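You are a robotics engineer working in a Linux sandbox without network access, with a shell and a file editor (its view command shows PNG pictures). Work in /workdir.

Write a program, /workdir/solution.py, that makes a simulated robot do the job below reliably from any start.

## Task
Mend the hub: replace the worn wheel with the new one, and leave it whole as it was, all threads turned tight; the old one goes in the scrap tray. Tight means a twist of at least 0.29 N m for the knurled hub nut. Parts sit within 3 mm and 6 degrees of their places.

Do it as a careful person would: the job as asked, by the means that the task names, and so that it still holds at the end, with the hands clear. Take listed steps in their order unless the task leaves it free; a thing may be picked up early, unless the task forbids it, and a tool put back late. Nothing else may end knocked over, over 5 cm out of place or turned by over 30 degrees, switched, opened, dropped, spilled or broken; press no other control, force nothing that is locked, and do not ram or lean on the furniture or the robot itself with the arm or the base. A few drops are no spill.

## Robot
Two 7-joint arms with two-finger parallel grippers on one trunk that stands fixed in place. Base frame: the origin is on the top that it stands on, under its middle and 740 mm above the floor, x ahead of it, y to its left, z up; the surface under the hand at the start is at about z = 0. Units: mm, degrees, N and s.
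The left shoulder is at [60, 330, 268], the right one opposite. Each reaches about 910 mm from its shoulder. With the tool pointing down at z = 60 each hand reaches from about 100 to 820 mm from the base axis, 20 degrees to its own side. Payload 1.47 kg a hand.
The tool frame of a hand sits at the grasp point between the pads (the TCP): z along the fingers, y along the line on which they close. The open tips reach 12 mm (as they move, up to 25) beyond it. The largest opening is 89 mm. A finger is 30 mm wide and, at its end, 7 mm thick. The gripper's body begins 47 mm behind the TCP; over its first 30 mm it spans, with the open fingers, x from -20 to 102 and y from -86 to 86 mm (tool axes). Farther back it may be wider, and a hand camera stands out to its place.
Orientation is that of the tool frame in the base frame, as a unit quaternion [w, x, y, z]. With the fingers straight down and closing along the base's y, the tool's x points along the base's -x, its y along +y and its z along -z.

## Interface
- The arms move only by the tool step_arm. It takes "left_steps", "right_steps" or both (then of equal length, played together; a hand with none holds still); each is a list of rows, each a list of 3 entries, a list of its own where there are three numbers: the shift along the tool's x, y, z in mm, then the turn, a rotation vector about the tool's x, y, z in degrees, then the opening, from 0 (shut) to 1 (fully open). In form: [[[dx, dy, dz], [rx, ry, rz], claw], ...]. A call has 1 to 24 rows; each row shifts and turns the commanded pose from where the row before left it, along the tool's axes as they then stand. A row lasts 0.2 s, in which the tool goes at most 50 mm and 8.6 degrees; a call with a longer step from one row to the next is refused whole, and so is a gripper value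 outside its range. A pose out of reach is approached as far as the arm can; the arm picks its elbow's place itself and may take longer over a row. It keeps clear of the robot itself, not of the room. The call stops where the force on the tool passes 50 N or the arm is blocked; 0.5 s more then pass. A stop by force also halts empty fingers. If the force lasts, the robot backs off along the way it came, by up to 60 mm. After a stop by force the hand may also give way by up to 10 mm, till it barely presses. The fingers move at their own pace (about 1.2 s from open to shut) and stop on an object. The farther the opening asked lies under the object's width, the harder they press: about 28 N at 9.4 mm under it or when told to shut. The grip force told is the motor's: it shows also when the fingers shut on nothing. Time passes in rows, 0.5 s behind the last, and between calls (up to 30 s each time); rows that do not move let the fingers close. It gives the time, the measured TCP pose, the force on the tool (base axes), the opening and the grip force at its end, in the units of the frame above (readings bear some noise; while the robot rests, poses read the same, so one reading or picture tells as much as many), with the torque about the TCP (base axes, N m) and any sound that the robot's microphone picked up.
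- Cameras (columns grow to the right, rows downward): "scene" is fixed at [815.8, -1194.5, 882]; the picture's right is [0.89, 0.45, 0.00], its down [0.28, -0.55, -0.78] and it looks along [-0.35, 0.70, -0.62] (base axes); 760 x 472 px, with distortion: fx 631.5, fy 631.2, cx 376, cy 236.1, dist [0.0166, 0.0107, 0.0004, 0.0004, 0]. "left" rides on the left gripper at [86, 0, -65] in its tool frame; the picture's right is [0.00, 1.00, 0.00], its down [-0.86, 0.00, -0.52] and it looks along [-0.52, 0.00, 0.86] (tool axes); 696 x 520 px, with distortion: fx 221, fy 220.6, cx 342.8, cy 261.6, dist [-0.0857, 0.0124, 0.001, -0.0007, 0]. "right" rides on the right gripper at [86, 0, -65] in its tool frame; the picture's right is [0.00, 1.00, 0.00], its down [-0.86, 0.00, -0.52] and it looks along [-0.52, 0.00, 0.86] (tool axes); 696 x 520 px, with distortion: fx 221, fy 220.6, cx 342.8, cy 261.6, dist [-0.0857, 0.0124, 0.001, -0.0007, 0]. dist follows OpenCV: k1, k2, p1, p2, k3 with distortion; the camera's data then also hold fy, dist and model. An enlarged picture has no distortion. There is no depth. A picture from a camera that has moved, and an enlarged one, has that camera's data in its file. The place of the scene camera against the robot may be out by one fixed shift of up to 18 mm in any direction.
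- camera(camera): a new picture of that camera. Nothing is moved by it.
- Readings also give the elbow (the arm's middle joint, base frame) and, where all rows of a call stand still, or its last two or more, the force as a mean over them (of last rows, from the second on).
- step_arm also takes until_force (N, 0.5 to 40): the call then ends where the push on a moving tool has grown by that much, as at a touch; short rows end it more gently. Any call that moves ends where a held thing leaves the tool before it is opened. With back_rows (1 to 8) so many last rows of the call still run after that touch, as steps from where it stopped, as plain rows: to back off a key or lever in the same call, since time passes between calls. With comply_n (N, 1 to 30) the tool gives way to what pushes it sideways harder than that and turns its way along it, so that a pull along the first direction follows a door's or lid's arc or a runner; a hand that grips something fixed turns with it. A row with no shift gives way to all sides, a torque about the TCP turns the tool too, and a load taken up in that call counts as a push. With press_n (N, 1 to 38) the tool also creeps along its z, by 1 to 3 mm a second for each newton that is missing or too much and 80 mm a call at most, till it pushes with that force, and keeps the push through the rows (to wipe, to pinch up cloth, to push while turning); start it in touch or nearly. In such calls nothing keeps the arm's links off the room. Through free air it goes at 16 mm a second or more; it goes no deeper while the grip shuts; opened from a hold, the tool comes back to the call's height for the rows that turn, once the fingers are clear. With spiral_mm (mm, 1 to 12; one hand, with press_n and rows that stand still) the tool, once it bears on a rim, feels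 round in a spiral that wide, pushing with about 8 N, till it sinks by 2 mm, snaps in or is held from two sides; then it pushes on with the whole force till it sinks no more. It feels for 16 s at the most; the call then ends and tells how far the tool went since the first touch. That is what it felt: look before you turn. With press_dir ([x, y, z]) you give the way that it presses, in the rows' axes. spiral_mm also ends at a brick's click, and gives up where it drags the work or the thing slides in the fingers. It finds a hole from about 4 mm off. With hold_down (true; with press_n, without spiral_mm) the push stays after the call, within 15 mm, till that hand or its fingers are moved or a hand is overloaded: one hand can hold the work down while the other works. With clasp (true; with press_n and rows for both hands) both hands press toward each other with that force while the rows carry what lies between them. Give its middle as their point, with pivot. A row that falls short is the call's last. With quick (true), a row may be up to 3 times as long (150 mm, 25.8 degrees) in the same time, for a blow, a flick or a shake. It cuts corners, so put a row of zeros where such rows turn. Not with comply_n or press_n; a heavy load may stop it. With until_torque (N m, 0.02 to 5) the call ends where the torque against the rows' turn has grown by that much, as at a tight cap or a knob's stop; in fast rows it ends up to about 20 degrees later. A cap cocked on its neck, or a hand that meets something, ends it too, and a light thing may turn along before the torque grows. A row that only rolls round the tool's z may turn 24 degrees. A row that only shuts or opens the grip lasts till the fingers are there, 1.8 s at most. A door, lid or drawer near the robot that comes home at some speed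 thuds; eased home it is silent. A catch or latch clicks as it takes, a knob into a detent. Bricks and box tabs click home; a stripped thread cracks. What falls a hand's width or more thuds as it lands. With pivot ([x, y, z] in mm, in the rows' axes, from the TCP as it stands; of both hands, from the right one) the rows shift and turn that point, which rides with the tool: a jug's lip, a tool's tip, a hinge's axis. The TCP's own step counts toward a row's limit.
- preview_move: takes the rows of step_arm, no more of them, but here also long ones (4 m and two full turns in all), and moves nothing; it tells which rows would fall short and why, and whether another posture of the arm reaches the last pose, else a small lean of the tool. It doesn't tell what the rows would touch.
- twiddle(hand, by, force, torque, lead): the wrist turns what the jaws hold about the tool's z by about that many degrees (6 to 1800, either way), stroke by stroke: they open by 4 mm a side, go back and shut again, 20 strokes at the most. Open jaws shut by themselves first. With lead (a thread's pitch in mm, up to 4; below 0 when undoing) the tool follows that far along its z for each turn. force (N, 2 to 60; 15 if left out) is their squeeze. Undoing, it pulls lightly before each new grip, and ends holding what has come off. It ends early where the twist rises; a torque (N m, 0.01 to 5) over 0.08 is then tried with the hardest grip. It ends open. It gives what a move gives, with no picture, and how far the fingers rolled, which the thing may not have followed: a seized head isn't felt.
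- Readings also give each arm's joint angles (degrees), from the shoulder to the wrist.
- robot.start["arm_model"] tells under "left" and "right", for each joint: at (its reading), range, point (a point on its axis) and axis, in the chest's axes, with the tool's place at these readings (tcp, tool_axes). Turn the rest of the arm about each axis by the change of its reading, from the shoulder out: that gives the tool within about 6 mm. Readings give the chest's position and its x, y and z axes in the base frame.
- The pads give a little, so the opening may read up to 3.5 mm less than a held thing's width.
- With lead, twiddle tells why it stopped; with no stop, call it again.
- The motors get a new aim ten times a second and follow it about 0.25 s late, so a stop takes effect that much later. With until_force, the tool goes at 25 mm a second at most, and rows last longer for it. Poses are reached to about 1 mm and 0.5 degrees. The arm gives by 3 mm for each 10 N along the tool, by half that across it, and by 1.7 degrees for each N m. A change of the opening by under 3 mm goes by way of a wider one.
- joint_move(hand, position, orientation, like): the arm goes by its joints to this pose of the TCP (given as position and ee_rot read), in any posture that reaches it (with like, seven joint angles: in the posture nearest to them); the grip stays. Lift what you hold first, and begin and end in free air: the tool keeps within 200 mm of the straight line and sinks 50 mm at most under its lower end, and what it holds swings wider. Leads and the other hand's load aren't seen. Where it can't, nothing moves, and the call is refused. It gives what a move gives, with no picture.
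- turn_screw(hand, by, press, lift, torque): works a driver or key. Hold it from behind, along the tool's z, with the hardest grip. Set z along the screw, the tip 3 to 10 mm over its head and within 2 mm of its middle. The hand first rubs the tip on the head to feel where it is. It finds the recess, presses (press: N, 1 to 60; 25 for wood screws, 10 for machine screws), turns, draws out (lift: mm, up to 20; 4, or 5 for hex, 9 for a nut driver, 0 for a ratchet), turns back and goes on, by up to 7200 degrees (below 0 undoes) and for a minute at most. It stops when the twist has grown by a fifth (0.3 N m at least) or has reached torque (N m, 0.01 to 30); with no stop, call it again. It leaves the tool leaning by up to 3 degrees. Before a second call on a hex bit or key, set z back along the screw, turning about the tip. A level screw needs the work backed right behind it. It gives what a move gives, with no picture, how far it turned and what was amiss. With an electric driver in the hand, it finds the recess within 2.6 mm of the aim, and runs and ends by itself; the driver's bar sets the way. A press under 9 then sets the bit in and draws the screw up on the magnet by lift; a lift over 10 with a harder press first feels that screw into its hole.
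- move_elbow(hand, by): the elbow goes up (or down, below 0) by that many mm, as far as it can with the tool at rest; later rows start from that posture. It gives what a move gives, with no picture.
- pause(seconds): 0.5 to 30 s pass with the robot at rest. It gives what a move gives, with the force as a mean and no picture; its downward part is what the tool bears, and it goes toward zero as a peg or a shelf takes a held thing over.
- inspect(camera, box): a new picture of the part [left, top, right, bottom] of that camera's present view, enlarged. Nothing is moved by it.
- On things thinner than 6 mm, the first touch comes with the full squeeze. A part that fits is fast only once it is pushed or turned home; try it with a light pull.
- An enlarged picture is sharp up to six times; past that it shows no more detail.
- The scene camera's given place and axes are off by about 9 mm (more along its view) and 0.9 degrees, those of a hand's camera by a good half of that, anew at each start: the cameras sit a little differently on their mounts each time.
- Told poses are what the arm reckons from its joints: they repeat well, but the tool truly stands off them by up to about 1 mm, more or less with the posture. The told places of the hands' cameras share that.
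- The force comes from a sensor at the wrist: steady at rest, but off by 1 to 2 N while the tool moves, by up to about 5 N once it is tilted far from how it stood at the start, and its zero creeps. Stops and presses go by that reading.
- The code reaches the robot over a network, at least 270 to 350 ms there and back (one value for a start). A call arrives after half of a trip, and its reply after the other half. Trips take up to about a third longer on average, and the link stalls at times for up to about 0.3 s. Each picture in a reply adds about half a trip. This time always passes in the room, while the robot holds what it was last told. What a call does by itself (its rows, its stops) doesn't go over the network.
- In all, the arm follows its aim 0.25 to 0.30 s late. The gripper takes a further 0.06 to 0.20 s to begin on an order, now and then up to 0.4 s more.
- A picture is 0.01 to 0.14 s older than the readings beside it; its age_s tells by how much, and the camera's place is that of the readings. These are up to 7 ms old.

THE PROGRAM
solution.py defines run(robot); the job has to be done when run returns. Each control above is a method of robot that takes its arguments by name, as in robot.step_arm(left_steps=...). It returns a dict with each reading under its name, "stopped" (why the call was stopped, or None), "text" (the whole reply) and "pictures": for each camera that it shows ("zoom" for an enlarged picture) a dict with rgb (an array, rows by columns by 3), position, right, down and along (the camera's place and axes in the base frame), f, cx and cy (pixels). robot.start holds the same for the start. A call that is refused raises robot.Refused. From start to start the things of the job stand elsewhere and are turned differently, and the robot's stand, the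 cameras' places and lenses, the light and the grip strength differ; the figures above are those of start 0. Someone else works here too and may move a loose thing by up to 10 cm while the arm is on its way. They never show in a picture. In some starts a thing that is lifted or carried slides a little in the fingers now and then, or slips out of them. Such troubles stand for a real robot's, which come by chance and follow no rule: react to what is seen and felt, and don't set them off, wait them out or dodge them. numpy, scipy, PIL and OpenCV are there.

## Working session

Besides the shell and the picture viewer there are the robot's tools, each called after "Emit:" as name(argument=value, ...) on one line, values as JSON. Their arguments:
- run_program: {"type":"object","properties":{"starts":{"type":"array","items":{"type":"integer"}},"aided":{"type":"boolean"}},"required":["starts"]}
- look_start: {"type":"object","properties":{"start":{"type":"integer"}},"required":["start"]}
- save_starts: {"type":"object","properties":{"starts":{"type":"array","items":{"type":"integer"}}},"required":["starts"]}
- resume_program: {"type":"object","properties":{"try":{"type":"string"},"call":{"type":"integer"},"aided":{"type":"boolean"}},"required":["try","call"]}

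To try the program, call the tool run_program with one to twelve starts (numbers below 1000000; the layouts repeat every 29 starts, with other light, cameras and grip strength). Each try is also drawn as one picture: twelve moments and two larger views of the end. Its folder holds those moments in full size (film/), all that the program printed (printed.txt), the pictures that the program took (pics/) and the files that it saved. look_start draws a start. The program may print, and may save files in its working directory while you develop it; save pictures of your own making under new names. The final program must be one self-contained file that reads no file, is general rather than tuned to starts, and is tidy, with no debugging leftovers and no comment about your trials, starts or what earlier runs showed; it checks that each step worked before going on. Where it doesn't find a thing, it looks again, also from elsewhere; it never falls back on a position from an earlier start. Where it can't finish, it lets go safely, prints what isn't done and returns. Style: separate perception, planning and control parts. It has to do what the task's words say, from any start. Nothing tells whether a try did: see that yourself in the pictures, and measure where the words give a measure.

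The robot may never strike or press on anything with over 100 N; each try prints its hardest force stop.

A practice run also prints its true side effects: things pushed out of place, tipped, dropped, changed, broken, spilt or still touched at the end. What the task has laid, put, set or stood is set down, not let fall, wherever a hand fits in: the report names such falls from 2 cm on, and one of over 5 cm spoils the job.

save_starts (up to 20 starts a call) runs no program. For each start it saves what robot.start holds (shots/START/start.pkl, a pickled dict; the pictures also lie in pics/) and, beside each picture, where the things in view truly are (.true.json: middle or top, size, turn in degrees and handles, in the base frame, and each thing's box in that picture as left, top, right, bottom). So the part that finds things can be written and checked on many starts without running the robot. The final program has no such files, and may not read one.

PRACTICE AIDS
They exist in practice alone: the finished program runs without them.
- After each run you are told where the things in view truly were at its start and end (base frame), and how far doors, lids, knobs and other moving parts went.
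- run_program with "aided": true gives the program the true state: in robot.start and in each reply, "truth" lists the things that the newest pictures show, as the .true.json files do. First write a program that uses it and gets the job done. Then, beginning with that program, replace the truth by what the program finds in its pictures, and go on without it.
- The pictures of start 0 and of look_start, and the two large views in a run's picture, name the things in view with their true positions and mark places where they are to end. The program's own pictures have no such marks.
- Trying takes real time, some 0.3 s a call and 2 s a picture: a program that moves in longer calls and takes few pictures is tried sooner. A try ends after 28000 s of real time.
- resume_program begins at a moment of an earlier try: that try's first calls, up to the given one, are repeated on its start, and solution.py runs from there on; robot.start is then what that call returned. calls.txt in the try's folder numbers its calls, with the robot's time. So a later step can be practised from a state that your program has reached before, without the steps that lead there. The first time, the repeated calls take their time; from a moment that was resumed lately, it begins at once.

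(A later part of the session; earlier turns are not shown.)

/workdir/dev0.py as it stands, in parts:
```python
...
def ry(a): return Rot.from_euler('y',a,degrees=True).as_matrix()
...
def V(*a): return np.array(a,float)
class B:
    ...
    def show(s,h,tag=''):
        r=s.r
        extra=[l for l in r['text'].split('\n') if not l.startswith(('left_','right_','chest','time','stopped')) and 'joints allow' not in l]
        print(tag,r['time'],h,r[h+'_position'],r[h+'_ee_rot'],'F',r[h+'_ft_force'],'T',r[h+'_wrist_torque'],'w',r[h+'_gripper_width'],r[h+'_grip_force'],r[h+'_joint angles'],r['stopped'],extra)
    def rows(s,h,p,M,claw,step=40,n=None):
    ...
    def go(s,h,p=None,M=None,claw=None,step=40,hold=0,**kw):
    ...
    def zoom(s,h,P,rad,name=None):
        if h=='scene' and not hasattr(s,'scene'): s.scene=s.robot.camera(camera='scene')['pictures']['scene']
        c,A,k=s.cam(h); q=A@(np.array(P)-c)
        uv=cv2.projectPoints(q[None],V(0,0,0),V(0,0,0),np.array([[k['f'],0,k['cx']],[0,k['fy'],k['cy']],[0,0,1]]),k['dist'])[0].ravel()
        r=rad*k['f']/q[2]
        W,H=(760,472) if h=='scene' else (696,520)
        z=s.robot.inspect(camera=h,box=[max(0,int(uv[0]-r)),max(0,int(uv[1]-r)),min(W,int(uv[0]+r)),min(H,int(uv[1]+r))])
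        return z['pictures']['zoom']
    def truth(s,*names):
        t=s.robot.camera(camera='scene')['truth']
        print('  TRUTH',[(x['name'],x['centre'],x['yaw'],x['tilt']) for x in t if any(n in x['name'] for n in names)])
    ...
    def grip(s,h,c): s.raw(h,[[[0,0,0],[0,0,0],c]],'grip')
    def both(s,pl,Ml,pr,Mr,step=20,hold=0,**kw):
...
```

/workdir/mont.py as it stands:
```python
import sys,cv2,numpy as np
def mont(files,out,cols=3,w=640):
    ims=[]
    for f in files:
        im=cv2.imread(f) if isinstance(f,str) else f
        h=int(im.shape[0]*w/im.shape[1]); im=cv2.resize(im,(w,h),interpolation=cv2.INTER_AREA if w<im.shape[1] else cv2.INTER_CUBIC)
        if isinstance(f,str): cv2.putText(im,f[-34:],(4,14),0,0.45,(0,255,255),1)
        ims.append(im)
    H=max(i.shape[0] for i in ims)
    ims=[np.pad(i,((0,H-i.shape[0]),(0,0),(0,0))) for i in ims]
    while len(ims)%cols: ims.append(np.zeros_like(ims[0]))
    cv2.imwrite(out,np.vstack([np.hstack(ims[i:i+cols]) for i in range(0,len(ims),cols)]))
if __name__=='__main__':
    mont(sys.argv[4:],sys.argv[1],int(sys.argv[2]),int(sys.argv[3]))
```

View /workdir/my/m.png

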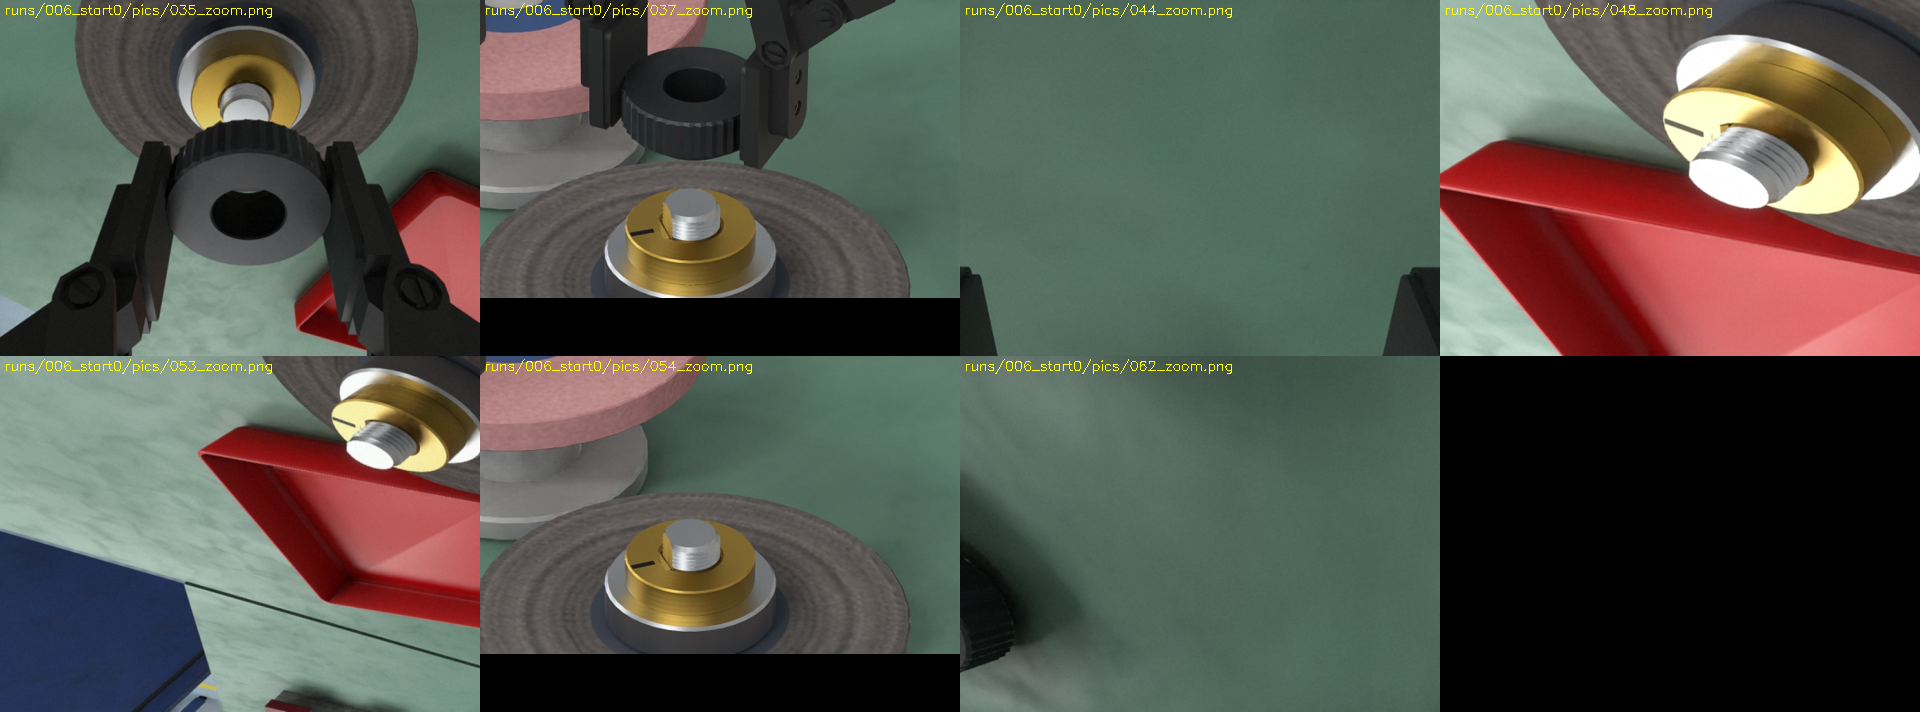

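```bash
cd /workdir; cat > kin.py <<'E'
import numpy as np, pickle
from scipy.spatial.transform import Rotation as Rot
DOWN=np.diag([-1.,1,-1])
def rz(a): return Rot.from_euler('z',a,degrees=True).as_matrix()
def rod(a,t):
    K=np.array([[0,-a[2],a[1]],[a[2],0,-a[0]],[-a[1],a[0],0]]); return np.eye(3)+np.sin(t)*K+(1-np.cos(t))*K@K
class Kin:
    def __init__(s,st,h):
        m=st['arm_model'][h]; c=np.array(st['chest position'])
        s.at=np.radians(m['at']); s.P=np.array(m['point'])+c; s.A=np.array(m['axis']); s.A/=np.linalg.norm(s.A,axis=1)[:,None]
        s.tcp=np.array(m['tcp'])+c; s.T=np.array(m['tool_axes']).T; s.rng=np.radians(m['range'])
    def fk(s,q):
        R=np.eye(3);t=np.zeros(3);P=[];A=[]
        for i in range(7):
            P.append(R@s.P[i]+t);A.append(R@s.A[i])
            Ri=rod(s.A[i],q[i]-s.at[i]); t=t+R@(s.P[i]-Ri@s.P[i]); R=R@Ri
        return R@s.tcp+t,R@s.T,np.array(P),np.array(A)
    def ik(s,q,p,M,W=None):
        for it in range(20):
            t,R,P,A=s.fk(q)
            e=np.r_[(p-t)/1000,Rot.from_matrix(M@R.T).as_rotvec()]
            if np.abs(e).max()<1e-4:break
            J=np.vstack([np.cross(A,t-P).T/1000,A.T])
            q=q+J.T@np.linalg.solve(J@J.T+1e-5*np.eye(6),e)
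        return q
if __name__=='__main__':
    st=pickle.load(open('shots/0/start.pkl','rb'))
    def path(k,q,pts):
        p0,M0,_,_=k.fk(q); y0=0
        for p,y in pts:
            p=np.array(p,float)
            for u in np.linspace(0,1,30)[1:]: q=k.ik(q,p0+(p-p0)*u,rz(y0+(y-y0)*u)@DOWN)
            p0,y0=p,y; print(p,y,np.degrees(q).round(1))
    k=Kin(st,'left'); path(k,k.at,[([308,-202,370],-45),([308,-202,180],-45),([308,-202,129],-45),([308,-202,129],273),([308,-202,129],-45)])
    path(k,k.at,[([170,-47,200],0),([250,150,375],0)])
    k=Kin(st,'right'); path(k,k.at,[([308,-202,200],0)])
E
python3 kin.py
python3 - <<'E'
import cv2
from mont import mont
ims=[]
for s,box in [(6,(180,60,400,380)),(18,(120,0,400,260)),(3,(380,200,660,472)),(8,(160,0,400,260)),(22,(330,230,760,472)),(12,(250,200,520,472))]:
    ims.append(cv2.imread(f'shots/{s}/pics/000_scene.png')[box[1]:box[3],box[0]:box[2]])
mont(ims,'my/m.png',6,320)
E
```

```text
[ 308. -202.  370.] -45 [  55.2   27.    15.8   58.1   -7.2   95.8 -156.3]
[ 308. -202.  180.] -45 [  52.5   25.4   15.3   92.    -7.3   63.5 -155.4]
[ 308. -202.  129.] -45 [  52.8   28.6   14.7   95.9   -8.4   56.5 -154.6]
[ 308. -202.  129.] 273 [ 97.1  34.2 -39.7  95.1  24.5  59.7 142.7]
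[ 308. -202.  129.] -45 [  52.6   28.6   14.9   95.9   -8.5   56.5 -154.6]
[170. -47. 200.] 0 [  54.3  -13.6   18.5  135.3    5.1   57.7 -110.4]
[250. 150. 375.] 0 [  47.7  -40.9   -2.5  127.4   -1.7   93.5 -134.4]
[ 308. -202.  200.] 0 [-32.7 -59.9  48.5 151.2  41.1  80.7 168.8]
```

View /workdir/my/m.png

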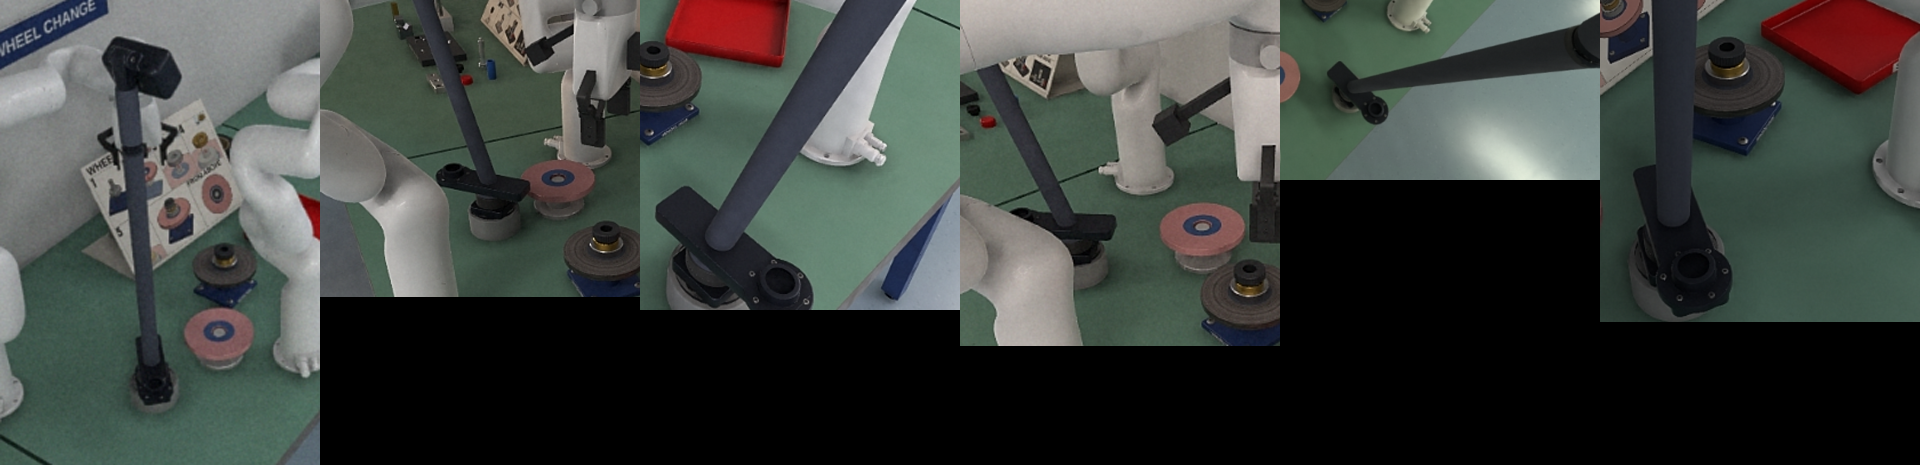

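```bash
cd /workdir; python3 - <<'E'
import pickle,numpy as np
c=pickle.load(open('shots/18/start.pkl','rb'))['pictures']['scene']
for n,(u,v) in dict(front=(529,187),back=(438,178),foot=(485,183),top=(425,0),base=(497,232)).items():
    u=(u-320)*280/320+120; v=v*280/320
    d=c['along']+c['right']*(u-c['cx'])/c['f']+c['down']*(v-c['cy'])/c['f']
    print(n,(c['position']-d*c['position'][1]/d[1]).round())
E
cat dev0.py - > solution.py <<'E'
def run(robot):
    b=B(robot); H=V(308,-202,0); Z=V(0,0,1); O=[0,0,0]
    def pv(h,*pts):
        rows=[];save=b.cmd[h];ps=[]
        for p,yaw,n in pts:
            p0=b.cmd[h][0]; ps+=[p0+(V(*p)-p0)*(i+1)/n for i in range(n)]
            rows+=b.rows(h,V(*p),rz(yaw)@DOWN,1,n=n); b.cmd[h]=(V(*p),rz(yaw)@DOWN)
        b.cmd[h]=save
        r=robot.preview_move(**{h+'_steps':rows}); print(h,pts,'\n  ',r['text'][:330].replace('\n',' | '),[k for k in r if k!='text'])
    pv('left',([200,0,60],0,4),([0,0,60],0,20))
    pv('left',([150,0,200],0,4),([-50,0,200],0,20))
    pv('left',([260,330,65],90,4),([60,330,65],90,20))
    pv('left',([260,330,65],150,4),([60,330,65],150,20))
    pv('left',([360,330,65],45,4),([160,330,65],45,20))
    b.go('left',[300,-100,375],rz(-30)@DOWN)
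    pv('right',([300+.866*250,-100-125,375],150,4),([300+.866*50,-100-25,375],150,20))
    pv('right',([300+.866*250,-100-125,375],150,4))
    b.go('left',[350,50,375],rz(-30)@DOWN)
    pv('right',([350+.866*250,50-125,375],150,4),([350+.866*50,50-25,375],150,20))
    r=robot.joint_move(hand='left',position=[308,-202,300],orientation=[0,-0.843,0.537,0],like=[65,20,0,80,0,80,0]); print(r['text'])
    r=robot.move_elbow(hand='left',by=-30); print(r['text'])
E
```

```text
front [ 87.   0. 119.]
back [-113.    0.   98.]
foot [ -7.   0. 108.]
top [-78.   0. 448.]
base [ 6.  0. -4.]
```

Emit:
run_program(starts=[6], aided=true)

```text
start 6: the program ran to its end; ended at 12 s after 12 calls; force stops 0; side effects: none; picture: runs/007_start6/film.png
truly, at the start (base frame, mm): new wheel middle [94.0, -153.0, 63.0], turned -61.0 degrees; outer flange middle [308.0, -202.0, 86.0], turned -45.0 degrees; keyed collar middle [308.0, -202.0, 98.0], turned -45.0 degrees; knurled hub nut middle [308.0, -202.0, 113.0], turned -45.0 degrees; worn wheel middle [308.0, -202.0, 73.0], turned -45.0 degrees; scrap top [497.0, -428.0, 4.0], turned -44.0 degrees; leaflet middle [581.0, -95.0, 133.0], turned -49.0 degrees; scrap tray middle [497.0, -428.0, 13.0], turned -44.0 degrees; wheel rest middle [94.0, -153.0, 33.0], turned -61.0 degrees
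truly, at the end (base frame, mm): new wheel middle [94.0, -153.0, 63.0], turned -61.0 degrees; outer flange middle [308.0, -202.0, 86.0], turned -45.0 degrees; keyed collar middle [308.0, -202.0, 98.0], turned -45.0 degrees; knurled hub nut middle [308.0, -202.0, 113.0], turned -45.0 degrees; worn wheel middle [308.0, -202.0, 73.0], turned -45.0 degrees; scrap top [497.0, -428.0, 4.0], turned -44.0 degrees; scrap tray middle [497.0, -428.0, 13.0], turned -44.0 degrees; wheel rest middle [94.0, -153.0, 33.0], turned -61.0 degrees; leaflet middle [581.0, -95.0, 133.0], turned -49.0 degrees
.8, 87.9, -148.6] None []
right (([516.5, -225, 375], 150, 4), ([343.3, -125, 375], 150, 20)) 
   right hand would fall short: row 21, 22, 23, 24 (row 21: the arm would meet the other arm; short by 10.0 mm and 0.0 degrees; no clear posture reaches the last pose from here; it does with the tool turned by [7.0, 13.0, 0.0] degrees about the base axes) ['stopped', 'right hand would fall short', 'truth', 'pictures']
right (([516.5, -225, 375], 150, 4),) 
   every row is in reach ['stopped', 'every row is in reach', 'truth', 'pictures']
go [350.  50. 375.] 5.8 left [349.7, 50.4, 375.2] [-0.001, 0.259, 0.966, -0.001] F [0.6, -0.5, 0.5] T [0.07, 0.07, 0.0] w 88.8 0.1 [39.3, -14.0, 3.9, 107.3, 1.1, 86.6, -167.0] None []
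right (([566.5, -75, 375], 150, 4), ([393.3, 25, 375], 150, 20)) 
   right hand would fall short: row 21, 22, 23, 24 (row 21: the arm would meet the other arm; short by 6.0 mm and 0.0 degrees; no clear posture reaches the last pose from here; it does with the tool turned by [-4.0, 14.0, 0.0] degrees about the base axes) ['stopped', 'right hand would fall short', 'truth', 'pictures']
time: 10.4
left_position: [308.0, -201.9, 299.7]
left_ee_rot: [-0.001, 0.843, -0.538, 0.001]
left_ft_force: [0.2, 0.3, 0.1]
left_wrist_torque: [-0.05, 0.03, 0.0]
left_gripper_width: 88.8
left_grip_force: 0.1
left_joint angles: [64.3, 22.5, 1.0, 75.7, -0.5, 81.8, 0.2]
left_elbow: [129.2, 185.0, 519.0]
right_position: [366.2, -525.7, 319.7]
right_ee_rot: [0.0, 0.001, 1.0, 0.0]
right_ft_force: [-0.3, 0.0, 0.2]
right_wrist_torque: [0.0, -0.04, 0.01]
right_gripper_width: 88.8
right_grip_force: 0.1
right_joint angles: [-60.1, -24.6, 22.2, 123.8, 9.2, 79.4, 138.6]
right_elbow: [38.0, -253.1, 555.1]
chest position: [0.1, 0.0, 268.0]
chest axes: [[1.0, 0.0, 0.0], [0.0, 1.0, 0.0], [0.0, 0.0, 1.0]]
time: 12.4
left_position: [308.1, -201.9, 299.9]
left_ee_rot: [0.0, 0.843, -0.538, 0.001]
left_ft_force: [0.0, -0.3, -0.6]
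left_wrist_torque: [0.04, 0.0, 0.0]
left_gripper_width: 88.8
left_grip_force: 0.1
left_joint angles: [24.7, 34.5, 60.7, 74.4, -29.8, 87.3, 16.9]
left_elbow: [210.9, 210.1, 495.1]
right_position: [366.3, -525.6, 319.7]
right_ee_rot: [0.0, 0.001, 1.0, 0.0]
right_ft_force: [0.0, -0.2, 0.1]
right_wrist_torque: [0.03, 0.01, 0.0]
right_gripper_width: 88.8
right_grip_force: 0.1
right_joint angles: [-60.1, -24.6, 22.2, 123.8, 9.2, 79.4, 138.6]
right_elbow: [38.0, -253.1, 555.1]
chest position: [0.1, 0.0, 268.0]
chest axes: [[1.0, 0.0, 0.0], [0.0, 1.0, 0.0], [0.0, 0.0, 1.0]]
```

```bash
cd /workdir; head -22 runs/007_start6/printed.txt | cut -c1-500; cat runs/007_start6/calls.txt
```

```text
left (([200, 0, 60], 0, 4), ([0, 0, 60], 0, 20)) 
   left hand would fall short: row 13, 14, 15, 16, 17, 18, 19, 20, 21, 22, 23, 24 (row 13: the arm would meet the robot's body; short by 6.0 mm and 0.0 degrees; no clear posture reaches the last pose from here) ['stopped', 'left hand would fall short', 'truth', 'pictures']
left (([150, 0, 200], 0, 4), ([-50, 0, 200], 0, 20)) 
   left hand would fall short: row 12, 13, 14, 15, 16, 17, 18, 19, 20, 21, 22, 23, 24 (row 12: the arm would meet the robot's body; short by 10.0 mm and 0.0 degrees; no clear posture reaches the last pose from here) ['stopped', 'left hand would fall short', 'truth', 'pictures']
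left (([260, 330, 65], 90, 4), ([60, 330, 65], 90, 20)) 
   left hand would fall short: row 9, 10, 11, 12, 13, 14, 15, 16, 17, 18, 19, 20, 21, 22, 23, 24 (row 9: joint 2, 4 at its end (1 is at the shoulder); short by 11.0 mm and 0.0 degrees; no clear posture reaches the last pose from here) ['stopped', 'left hand would fall short', 'truth', 'pictures']
left (([260, 330, 65], 150, 4), ([60, 330, 65], 150, 20)) 
   left hand would fall short: row 9, 10, 11, 12, 13, 14, 15, 16, 17, 18, 19, 20, 21, 22, 23, 24 (row 9: joint 2, 4 at its end (1 is at the shoulder); short by 11.0 mm and 0.0 degrees; no clear posture reaches the last pose from here) ['stopped', 'left hand would fall short', 'truth', 'pictures']
left (([360, 330, 65], 45, 4), ([160, 330, 65], 45, 20)) 
   left hand would fall short: row 19, 20, 21, 22, 23, 24 (row 19: joint 2, 4 at its end (1 is at the shoulder); short by 12.0 mm and 0.0 degrees; no clear posture reaches the last pose from here) ['stopped', 'left hand would fall short', 'truth', 'pictures']
go [ 300. -100.  375.] 3.4 left [299.7, -99.9, 375.2] [0.0, 0.26, 0.966, -0.001] F [0.5, -0.8, 0.3] T [0.12, 0.07, 0.0] w 88.8 0.0 [48.0, 3.8, 13.4, 88.4, -0.8, 87.9, -148.6] None []
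right (([516.5, -225, 375], 150, 4), ([343.3, -125, 375], 150, 20)) 
   right hand would fall short: row 21, 22, 23, 24 (row 21: the arm would meet the other arm; short by 10.0 mm and 0.0 degrees; no clear posture reaches the last pose from here; it does with the tool turned by [7.0, 13.0, 0.0] degrees about the base axes) ['stopped', 'right hand would fall short', 'truth', 'pictures']
right (([516.5, -225, 375], 150, 4),) 
   every row is in reach ['stopped', 'every row is in reach', 'truth', 'pictures']
go [350.  50. 375.] 5.8 left [349.7, 50.4, 375.2] [-0.001, 0.259, 0.966, -0.001] F [0.6, -0.5, 0.5] T [0.07, 0.07, 0.0] w 88.8 0.1 [39.3, -14.0, 3.9, 107.3, 1.1, 86.6, -167.0] None []
right (([566.5, -75, 375], 150, 4), ([393.3, 25, 375], 150, 20)) 
   right hand would fall short: row 21, 22, 23, 24 (row 21: the arm would meet the other arm; short by 6.0 mm and 0.0 degrees; no clear posture reaches the last pose from here; it does with the tool turned by [-4.0, 14.0, 0.0] degrees about the base axes) ['stopped', 'right hand would fall short', 'truth', 'pictures']
time: 10.4
left_position: [308.0, -201.9, 299.7]
left_ee_rot: [-0.001, 0.843, -0.538, 0.001]
left_ft_force: [0.2, 0.3, 0.1]
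1 0.2 s preview_move
2 0.5 s preview_move
3 0.9 s preview_move
4 1.1 s preview_move
5 1.5 s preview_move
6 3.4 s step_arm
7 3.7 s preview_move
8 4.0 s preview_move
9 5.8 s step_arm
10 6.1 s preview_move
11 10.4 s joint_move
12 12.4 s move_elbow
```

```bash
cd /workdir; sed -n 22,30p runs/006_start0/calls.txt; cat >> dev0.py <<'E'
    def hd(s,h):
        M=s.cmd[h][1]; return np.degrees(np.arctan2(M[0,1],-M[1,1]))
    def jm(s,h,p,M,like):
        q=Rot.from_matrix(M).as_quat()
        s.r=s.robot.joint_move(hand=h,position=list(map(float,p)),orientation=[q[3],q[0],q[1],q[2]],like=like); s.cmd[h]=(np.array(p,float),M); s.show(h,'jm')
def O_(heading,lean=0): return rz(heading)@ry(lean)@np.diag([1.,-1,-1])
def U(a): return V(np.cos(np.radians(a)),np.sin(np.radians(a)),0)
E
python3 - <<'E'
s=open('/workdir/dev0.py').read()
s=s.replace("r['stopped'],extra)","(r['stopped'] or '')[:70],extra)\n        assert 'out of reach' not in r['text']")
open('/workdir/dev0.py','w').write(s)
E
cat dev0.py - > solution.py <<'E'
def run(robot):
    b=B(robot); H=V(308,-202,0); Z=V(0,0,1); O=[0,0,0]; h='left'; b.claw[h]=0
    def park(P,z):
        b.go(h,P+Z*170,O_(-30))
        b.go(h,P+Z*(z+8))
        b.go(h,P+Z*(z-6),step=1,until_force=4)
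        b.grip(h,.85)
        b.go(h,P+Z*70); b.zoom(h,P+Z*10,40)
        b.go(h,P+Z*170)
    park(V(270,180,0),26)
    b.go(h,H+Z*170,O_(-45),claw=.7); b.zoom(h,H+Z*105,35)
    b.go(h,H+Z*118.5,step=15,hold=2); b.grip(h,0)
    b.go(h,H+Z*165,step=5,until_force=8); b.zoom(h,H+Z*145,40); b.zoom('scene',H+Z*110,50)
    park(V(270,60,0),25.5)
    b.go(h,H+Z*170,O_(-45),claw=.85); b.zoom(h,H+Z*100,35)
    b.go(h,H+Z*102.5,step=15,hold=2); b.grip(h,0)
    b.go(h,H+Z*165,step=5,until_force=8); b.zoom(h,H+Z*145,45); b.zoom('scene',H+Z*100,50)
    park(V(370,280,0),23.5)
    b.go(h,H+Z*170,O_(-135),claw=1); b.zoom(h,H+Z*95,35)
    b.go(h,H+Z*150-86*U(-45),O_(-45),claw=1); b.zoom(h,H+Z*95,35)
    b.truth('nut','collar','flange')
    psi=80
    b.go(h,H+Z*250+150*U(psi))
    b.jm(h,H+Z*200+90*U(psi),O_(psi),[80,20,-25,110,10,60,135])
    b.go('right',H+Z*200-90*U(psi),O_(psi-180))
    b.both(H+Z*70+84*U(psi),O_(psi),H+Z*70-84*U(psi),O_(psi-180),hold=2)
    for r in (78,76,75,74,73,72):
        b.both(H+Z*70+r*U(psi),O_(psi),H+Z*70-r*U(psi),O_(psi-180),step=2,hold=3)
        if np.dot(b.r['left_ft_force'],U(psi))>12: break
    b.zoom('left',H+Z*80,90); b.zoom('right',H+Z*80,90); b.zoom('scene',H+Z*100,150)
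    for z in (74,85,130):
        b.both(H+Z*z+r*U(psi),O_(psi),H+Z*z-r*U(psi),O_(psi-180),step=4,hold=3)
        b.truth('worn')
    b.zoom('left',H+Z*140,90); b.zoom('scene',H+Z*100,100)
E
```

```text
22 66.3 s step_arm
23 66.7 s camera
24 68.9 s step_arm
25 69.2 s inspect
26 69.7 s camera
27 70.2 s inspect
28 73.0 s step_arm
29 74.7 s step_arm
30 76.1 s step_arm
```

Emit:
resume_program(try="006_start0", call=24, aided=true)

```text
start 0: the program ran to its end; ended at 182 s after 63 calls; force stops 0; side effects: wh worn is still touched; picture: runs/008_start0/film.png
truly, at the start (base frame, mm): new wheel middle [151.0, -47.0, 63.0], turned -10.0 degrees; outer flange middle [308.0, -202.0, 86.0], turned -45.0 degrees; keyed collar middle [308.0, -202.0, 98.0], turned -45.0 degrees; knurled hub nut middle [308.0, -202.0, 113.0], turned -45.0 degrees; worn wheel middle [308.0, -202.0, 73.0], turned -45.0 degrees; scrap top [513.0, -462.0, 4.0], turned -24.0 degrees; scrap tray middle [513.0, -462.0, 13.0], turned -24.0 degrees; wheel rest middle [151.0, -47.0, 33.0], turned -10.0 degrees; leaflet middle [573.0, -105.0, 133.0], turned -41.0 degrees
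truly, at the end (base frame, mm): new wheel middle [151.0, -47.0, 63.0], turned -10.0 degrees; outer flange middle [359.0, 207.0, 7.0], turned -35.0 degrees; keyed collar middle [270.0, 60.0, 5.0], turned -30.0 degrees; knurled hub nut middle [271.0, 179.0, 10.0], turned -9.0 degrees; worn wheel middle [308.0, -201.0, 130.0], turned -45.0 degrees; scrap top [513.0, -462.0, 4.0], turned -24.0 degrees; wheel rest middle [151.0, -47.0, 33.0], turned -10.0 degrees; leaflet middle [573.0, -105.0, 133.0], turned -41.0 degrees; scrap tray middle [513.0, -462.0, 13.0], turned -24.0 degrees
.5] [-0.001, -0.641, 0.767, -0.001] F [-0.4, -5.4, 1.3] T [0.08, -0.03, -0.04] w 89.2 0.4 [-16.2, -34.2, 38.1, 172.1, 32.0, 40.6, 91.5]  ['hardest press of base, trunk or arm so far: 68 N', 'stops so far: 7']
both [ 320.5 -131.1   70. ] 169.9 left [321.2, -128.6, 69.5] [-0.001, 0.768, 0.641, 0.0] F [-0.8, 6.9, 1.8] T [-0.04, 0.03, -0.21] w 89.2 1.3 [84.7, 25.6, -26.0, 113.9, 15.8, 44.0, 129.1]  ['hardest press of base, trunk or arm so far: 68 N', 'stops so far: 7']
     [ 295.5 -272.9   70. ] 169.9 right [294.7, -275.0, 69.4] [-0.001, -0.641, 0.767, -0.001] F [-1.6, -9.0, 2.4] T [-0.03, -0.14, -0.03] w 89.2 0.3 [-16.2, -34.2, 38.2, 172.1, 32.0, 40.6, 91.6]  ['hardest press of base, trunk or arm so far: 68 N', 'stops so far: 7']
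both [ 320.5 -131.1   74. ] 173.3 left [320.8, -128.3, 70.9] [-0.002, 0.768, 0.64, 0.001] F [-0.8, 7.0, -2.2] T [-0.04, -0.04, -0.25] w 88.8 0.8 [84.8, 25.5, -26.1, 113.9, 15.5, 44.3, 129.3]  ['hardest press of base, trunk or arm so far: 68 N', 'stops so far: 7']
     [ 295.5 -272.9   74. ] 173.3 right [293.9, -274.5, 72.1] [-0.003, -0.64, 0.768, 0.0] F [1.2, -8.4, -2.8] T [-0.09, 0.03, -0.12] w 89.2 0.4 [-16.2, -34.9, 38.1, 171.9, 31.7, 41.8, 92.1]  ['hardest press of base, trunk or arm so far: 68 N', 'stops so far: 7']
  TRUTH [('worn wheel', [307.0, -201.0, 74.0], -45.0, 1)]
both [ 320.5 -131.1   85. ] 175.8 left [320.7, -128.1, 82.4] [-0.001, 0.767, 0.641, 0.002] F [-1.1, 5.9, -2.4] T [0.06, -0.14, -0.17] w 88.8 0.8 [85.2, 24.2, -26.6, 113.6, 14.6, 45.7, 130.2]  ['hardest press of base, trunk or arm so far: 68 N', 'stops so far: 7']
     [ 295.5 -272.9   85. ] 175.8 right [294.3, -274.5, 83.0] [-0.003, -0.641, 0.768, 0.0] F [0.3, -6.3, -2.4] T [-0.03, 0.03, -0.11] w 89.2 0.3 [-16.0, -37.7, 36.8, 171.2, 30.9, 45.2, 92.0]  ['hardest press of base, trunk or arm so far: 68 N', 'stops so far: 7']
  TRUTH [('worn wheel', [307.0, -201.0, 85.0], -45.0, 1)]
both [ 320.5 -131.1  130. ] 180.2 left [321.5, -128.0, 126.8] [-0.001, 0.768, 0.641, 0.001] F [-1.6, 6.3, -2.0] T [-0.03, -0.12, -0.21] w 88.8 0.8 [86.0, 19.6, -27.8, 111.7, 11.4, 51.5, 132.1]  ['hardest press of base, trunk or arm so far: 68 N', 'stops so far: 7']
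     [ 295.5 -272.9  130. ] 180.2 right [294.6, -274.6, 129.1] [-0.003, -0.64, 0.768, 0.001] F [1.1, -6.4, -2.5] T [-0.03, 0.07, -0.14] w 89.2 0.0 [-16.8, -46.8, 33.0, 167.2, 27.8, 58.1, 91.9]  ['hardest press of base, trunk or arm so far: 68 N', 'stops so far: 7']
  TRUTH [('worn wheel', [308.0, -201.0, 130.0], -45.0, 1)]
```

```bash
cd /workdir; d=$(ls -d runs/* | tail -1); cat $d/printed.txt | sed -E 's/\[-?[01]\.[0-9]+, -?[01]\.[0-9]+, -?[01]\.[0-9]+, -?[01]\.[0-9]+\] //' | cut -c1-235 | head -45;  python3 mont.py my/m.png 4 480 $d/pics/*zoom.png
```

```text
go [270. 180. 170.] 73.0 left [271.6, 151.3, 167.7] F [-0.1, -0.3, -1.4] T [0.03, 0.0, 0.01] w 46.8 27.9 [87.0, -48.8, -43.6, 156.8, -34.7, 66.9, 48.9] stopped in row 16 (left hand): the arm was blocked (forearm on somethi ['the left f
go [270. 180.  34.] 74.6 left [270.2, 178.8, 35.0] F [-0.1, 0.2, -1.8] T [-0.01, -0.02, 0.01] w 46.8 27.1 [89.1, -27.9, -66.5, 168.2, -50.1, 33.9, 49.0]  ['the left forearm leant on something, up to 16 N', 'stops so far: 1']
go [270. 180.  20.] 78.0 left [270.2, 179.0, 26.5] F [0.0, 0.1, -1.7] T [-0.01, 0.0, 0.0] w 46.8 27.6 [91.0, -24.4, -68.8, 168.4, -50.0, 30.3, 48.8] stopped in row 13 (left hand): the force on the tool changed by as muc ['stops so far:
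grip 79.7 left [270.5, 179.0, 26.2] F [0.3, -0.2, 0.3] T [0.02, 0.04, 0.01] w 75.2 0.1 [91.1, -24.3, -69.0, 168.4, -49.9, 30.1, 48.8]  ['stops so far: 1']
go [270. 180.  70.] 81.0 left [270.8, 179.7, 69.7] F [0.1, 0.2, 0.2] T [-0.04, 0.01, 0.0] w 75.2 0.1 [82.7, -38.3, -57.2, 167.6, -46.8, 45.6, 47.5]  ['stops so far: 1']
go [270. 180. 170.] 83.0 left [269.5, 180.0, 169.5] F [0.1, 0.0, 0.0] T [-0.01, 0.01, 0.0] w 75.2 0.1 [80.9, -54.6, -41.8, 159.7, -35.5, 70.2, 45.9]  ['stops so far: 1']
go [ 308. -202.  170.] 86.6 left [308.5, -202.0, 170.7] F [0.1, 0.0, 0.3] T [0.01, 0.01, 0.0] w 62.5 0.1 [102.9, 34.2, -48.5, 91.9, 27.1, 66.2, 3.2]  ['stops so far: 1']
go [ 308.  -202.   118.5] 90.0 left [308.4, -201.8, 119.2] F [0.0, 0.2, 0.1] T [-0.04, 0.0, 0.01] w 62.5 0.0 [101.3, 37.2, -45.3, 95.5, 29.5, 59.8, 1.7]  ['stops so far: 1']
grip 92.3 left [307.5, -201.9, 118.5] F [0.2, 0.2, 0.5] T [-0.03, 0.02, 0.0] w 44.0 27.7 [101.3, 37.3, -45.1, 95.5, 29.5, 59.7, 1.7]  ['stops so far: 1']
go [ 308. -202.  165.] 95.2 left [308.3, -202.0, 165.6] F [0.0, -0.1, -0.8] T [0.02, -0.01, 0.0] w 44.0 27.2 [102.5, 34.3, -47.8, 92.4, 27.0, 65.5, 3.2]  ['stops so far: 1']
go [270.  60. 170.] 99.2 left [269.9, 59.6, 170.0] F [-0.2, 0.5, -0.8] T [-0.08, -0.04, 0.01] w 44.0 28.0 [106.0, -32.5, -50.6, 146.1, -29.0, 59.4, 46.0]  ['stops so far: 1']
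go [270.   60.   33.5] 101.1 left [270.0, 59.3, 34.1] F [-0.4, -0.2, -0.7] T [0.01, -0.06, 0.01] w 44.0 26.9 [148.0, -3.1, -97.2, 155.2, -7.3, 24.5, 27.5]  ['stops so far: 1']
go [270.   60.   19.5] 104.2 left [270.6, 59.5, 25.9] F [-0.1, 0.0, 0.2] T [0.0, -0.08, 0.01] w 44.0 27.3 [157.8, -7.5, -109.1, 154.8, -17.9, 23.6, 35.1] stopped in row 12 (left hand): the force on the tool changed by as muc ['stops so
grip 105.9 left [270.5, 59.5, 25.8] F [-0.6, 0.2, 0.1] T [-0.02, -0.09, 0.01] w 75.2 0.1 [157.9, -7.5, -109.1, 154.8, -17.9, 23.6, 35.2]  ['stops so far: 1']
go [270.  60.  70.] 107.3 left [269.4, 60.5, 69.8] F [-0.2, 0.0, 0.5] T [0.0, -0.03, 0.0] w 75.2 0.1 [114.7, -15.3, -65.8, 153.9, -24.9, 34.9, 40.6]  ['stops so far: 1']
go [270.  60. 170.] 109.2 left [269.7, 60.1, 170.3] F [-0.4, 0.2, 0.1] T [-0.04, -0.05, 0.0] w 75.2 0.0 [105.1, -32.6, -49.9, 146.5, -28.8, 59.0, 45.8]  ['stops so far: 1']
go [ 308. -202.  170.] 111.5 left [307.0, -202.1, 169.0] F [-0.3, -0.3, 0.3] T [0.05, -0.04, 0.0] w 75.2 0.1 [104.4, 35.6, -50.9, 91.5, 29.2, 67.4, 2.3]  ['stops so far: 1']
go [ 308.  -202.   102.5] 114.2 left [307.1, -201.7, 102.0] F [-0.1, 0.0, 0.2] T [0.0, -0.01, 0.01] w 75.2 0.1 [102.1, 39.7, -46.3, 95.8, 32.6, 59.0, 0.1]  ['stops so far: 1']
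grip 116.5 left [307.3, -201.7, 102.2] F [-0.3, -0.5, 0.0] T [0.0, -0.1, -0.03] w 58.0 27.5 [102.0, 39.6, -46.2, 95.8, 32.5, 59.0, -0.2]  ['stops so far: 1']
go [ 308. -202.  165.] 120.0 left [306.8, -201.9, 164.4] F [-0.3, 0.3, -2.5] T [-0.04, -0.05, 0.0] w 58.0 27.9 [103.9, 35.4, -49.9, 92.2, 28.9, 66.3, 2.0]  ['stops so far: 1']
go [370. 280. 170.] 124.1 left [352.4, 165.7, 165.9] F [0.0, -0.2, -2.8] T [0.03, 0.0, 0.01] w 58.0 27.6 [90.6, -39.8, -57.0, 146.6, -36.6, 63.5, 25.0] stopped in row 12 (left hand): the arm was blocked (forearm on somethi ['the left f
go [370.  280.   31.5] 125.2 left [351.4, 175.7, 153.3] F [-0.2, 0.2, -2.4] T [-0.03, -0.04, 0.01] w 58.0 28.4 [89.5, -39.4, -58.1, 148.2, -37.8, 62.3, 24.2] stopped in row 2 (left hand): the arm was blocked (forearm on somethin ['the 
go [370.  280.   17.5] 135.9 left [359.0, 200.0, 120.6] F [-0.3, 0.2, -2.3] T [-0.05, -0.04, 0.0] w 58.0 28.0 [87.6, -37.0, -63.0, 151.4, -42.3, 56.7, 21.5] stopped in row 21 (left hand): the arm was blocked (forearm on somethi ['the l
grip 136.9 left [357.9, 201.3, 119.3] F [-0.3, 0.2, 0.1] T [-0.05, -0.04, 0.01] w 75.5 0.1 [87.6, -36.8, -63.2, 151.5, -42.1, 56.9, 21.4] stopped in row 1 (left hand): the arm was blocked (forearm on somethin ['the left forearm leant o
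go [370. 280.  70.] 138.1 left [357.5, 207.0, 113.8] F [-0.5, 0.0, -0.2] T [0.0, -0.07, -0.01] w 75.5 0.1 [87.0, -36.6, -63.7, 152.2, -43.1, 56.2, 20.8] stopped in row 2 (left hand): the arm was blocked (forearm on somethin ['the left 
go [370. 280. 170.] 139.8 left [356.8, 209.4, 116.3] F [-0.3, 0.0, 0.1] T [-0.01, -0.04, 0.01] w 75.5 0.0 [86.1, -37.2, -62.8, 152.3, -43.3, 57.1, 20.4] stopped in row 2 (left hand): the arm was blocked (forearm on somethin ['the left 
go [ 308. -202.  170.] 143.8 left [306.7, -201.9, 169.6] F [-0.3, 0.0, -0.2] T [0.01, -0.05, 0.01] w 88.5 0.1 [84.3, 27.0, -23.6, 92.9, 11.9, 62.7, -77.5]  ['the left forearm leant on something, up to 7 N', 'hardest press of base, trun
go [ 247.2 -141.2  150. ] 147.5 left [246.3, -141.0, 149.7] F [-0.4, 0.0, -0.1] T [0.0, -0.06, 0.0] w 88.5 0.0 [105.7, 15.3, -39.9, 115.4, 12.6, 53.5, 14.3]  ['hardest press of base, trunk or arm so far: 68 N', 'stops so far: 7']
  TRUTH [('outer flange', [359.0, 207.0, 7.0], -35.0, 0), ('keyed collar', [270.0, 60.0, 5.0], -30.0, 0), ('knurled hub nut', [271.0, 179.0, 10.0], -9.0, 0)]
go [334.  -54.3 250. ] 150.2 left [332.8, -54.3, 250.2] F [-0.4, 0.1, -0.1] T [-0.03, -0.08, 0.01] w 88.5 0.1 [99.8, -0.7, -45.2, 113.8, -0.1, 66.7, 9.5]  ['hardest press of base, trunk or arm so far: 68 N', 'stops so far: 7']
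jm 153.7 left [324.3, -113.4, 200.6] F [-0.2, 0.0, 0.2] T [-0.01, -0.02, 0.01] w 88.5 0.1 [89.0, 11.7, -31.9, 109.2, 7.0, 60.8, 134.1]  ['hardest press of base, trunk or arm so far: 68 N', 'stops so far: 7']
go [ 292.4 -290.6  200. ] 156.8 right [291.3, -290.9, 199.2] F [-0.5, 0.0, -0.1] T [0.01, -0.05, 0.0] w 88.8 0.2 [-19.4, -54.4, 24.8, 159.9, 21.0, 72.9, 89.3]  ['hardest press of base, trunk or arm so far: 68 N', 'stops so far: 7']
both [ 322.6 -119.3   70. ] 159.4 left [323.0, -119.1, 70.2] F [-0.2, 0.1, 0.2] T [-0.01, -0.04, 0.01] w 88.5 0.1 [84.8, 24.3, -26.5, 115.9, 15.6, 43.1, 128.7]  ['hardest press of base, trunk or arm so far: 68 N', 'stops so far: 7']
     [ 293.4 -284.7   70. ] 159.4 right [292.7, -284.1, 70.1] F [-0.5, 0.3, 0.3] T [-0.03, -0.06, 0.0] w 88.8 0.1 [-16.8, -35.1, 36.8, 172.9, 31.6, 41.1, 89.8]  ['hardest press of base, trunk or arm so far: 68 N', 'stops so far: 7']
both [ 321.5 -125.2   70. ] 161.5 left [321.8, -125.2, 69.8] F [-0.5, 0.3, 0.2] T [-0.06, -0.08, 0.0] w 88.5 0.0 [84.8, 25.1, -26.2, 114.7, 15.8, 43.5, 129.1]  ['hardest press of base, trunk or arm so far: 68 N', 'stops so far: 7']
     [ 294.5 -278.8   70. ] 161.5 right [293.8, -278.6, 69.8] F [-0.1, 0.1, 0.3] T [-0.01, 0.0, -0.01] w 88.8 0.1 [-16.4, -34.7, 37.5, 172.5, 31.9, 40.9, 90.7]  ['hardest press of base, trunk or arm so far: 68 N', 'stops so far: 7']
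both [ 321.2 -127.2   70. ] 163.2 left [321.5, -127.4, 69.8] F [-0.5, 0.1, -0.2] T [-0.02, -0.07, 0.0] w 88.5 0.0 [84.8, 25.4, -26.1, 114.2, 15.8, 43.7, 129.2]  ['hardest press of base, trunk or arm so far: 68 N', 'stops so far: 7']
     [ 294.8 -276.8   70. ] 163.2 right [293.8, -276.0, 69.9] F [-0.5, 0.0, 0.3] T [0.01, -0.07, -0.02] w 88.8 0.1 [-16.2, -34.5, 37.9, 172.3, 32.1, 40.8, 91.1]  ['hardest press of base, trunk or arm so far: 68 N', 'stops so far: 7']
both [ 321.  -128.1   70. ] 164.9 left [320.6, -127.9, 69.9] F [-0.4, -0.2, -0.1] T [0.02, -0.06, 0.0] w 88.5 0.1 [84.9, 25.4, -26.1, 114.3, 15.8, 43.7, 129.3]  ['hardest press of base, trunk or arm so far: 68 N', 'stops so far: 7']
     [ 295.  -275.9   70. ] 164.9 right [294.8, -275.8, 69.6] F [-0.5, -0.4, 0.3] T [0.06, -0.06, -0.01] w 88.8 0.0 [-16.3, -34.2, 38.0, 172.2, 32.0, 40.7, 91.2]  ['hardest press of base, trunk or arm so far: 68 N', 'stops so far: 7']
both [ 320.8 -129.1   70. ] 166.6 left [320.9, -128.4, 69.8] F [-1.3, 2.1, -0.2] T [0.01, -0.02, -0.07] w 88.8 0.6 [84.8, 25.5, -26.0, 114.1, 15.8, 43.8, 129.2]  ['hardest press of base, trunk or arm so far: 68 N', 'stops so far: 7']
     [ 295.2 -274.9   70. ] 166.6 right [294.7, -275.1, 69.5] F [-0.5, -4.1, 1.2] T [0.08, -0.03, -0.07] w 88.8 0.0 [-16.2, -34.2, 38.1, 172.1, 32.0, 40.7, 91.5]  ['hardest press of base, trunk or arm so far: 68 N', 'stops so far: 7']
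both [ 320.7 -130.1   70. ] 168.3 left [321.2, -128.7, 69.5] F [-1.9, 5.9, 1.6] T [-0.01, -0.01, -0.16] w 89.2 0.8 [84.7, 25.6, -26.0, 113.9, 15.8, 44.0, 129.1]  ['hardest press of base, trunk or arm so far: 68 N', 'stops so far: 7']
     [ 295.3 -273.9   70. ] 168.3 right [294.8, -275.1, 69.5] F [-0.4, -5.4, 1.3] T [0.08, -0.03, -0.04] w 89.2 0.4 [-16.2, -34.2, 38.1, 172.1, 32.0, 40.6, 91.5]  ['hardest press of base, trunk or arm so far: 68 N', 'stops so far: 7']
both [ 320.5 -131.1   70. ] 169.9 left [321.2, -128.6, 69.5] F [-0.8, 6.9, 1.8] T [-0.04, 0.03, -0.21] w 89.2 1.3 [84.7, 25.6, -26.0, 113.9, 15.8, 44.0, 129.1]  ['hardest press of base, trunk or arm so far: 68 N', 'stops so far: 7']
```

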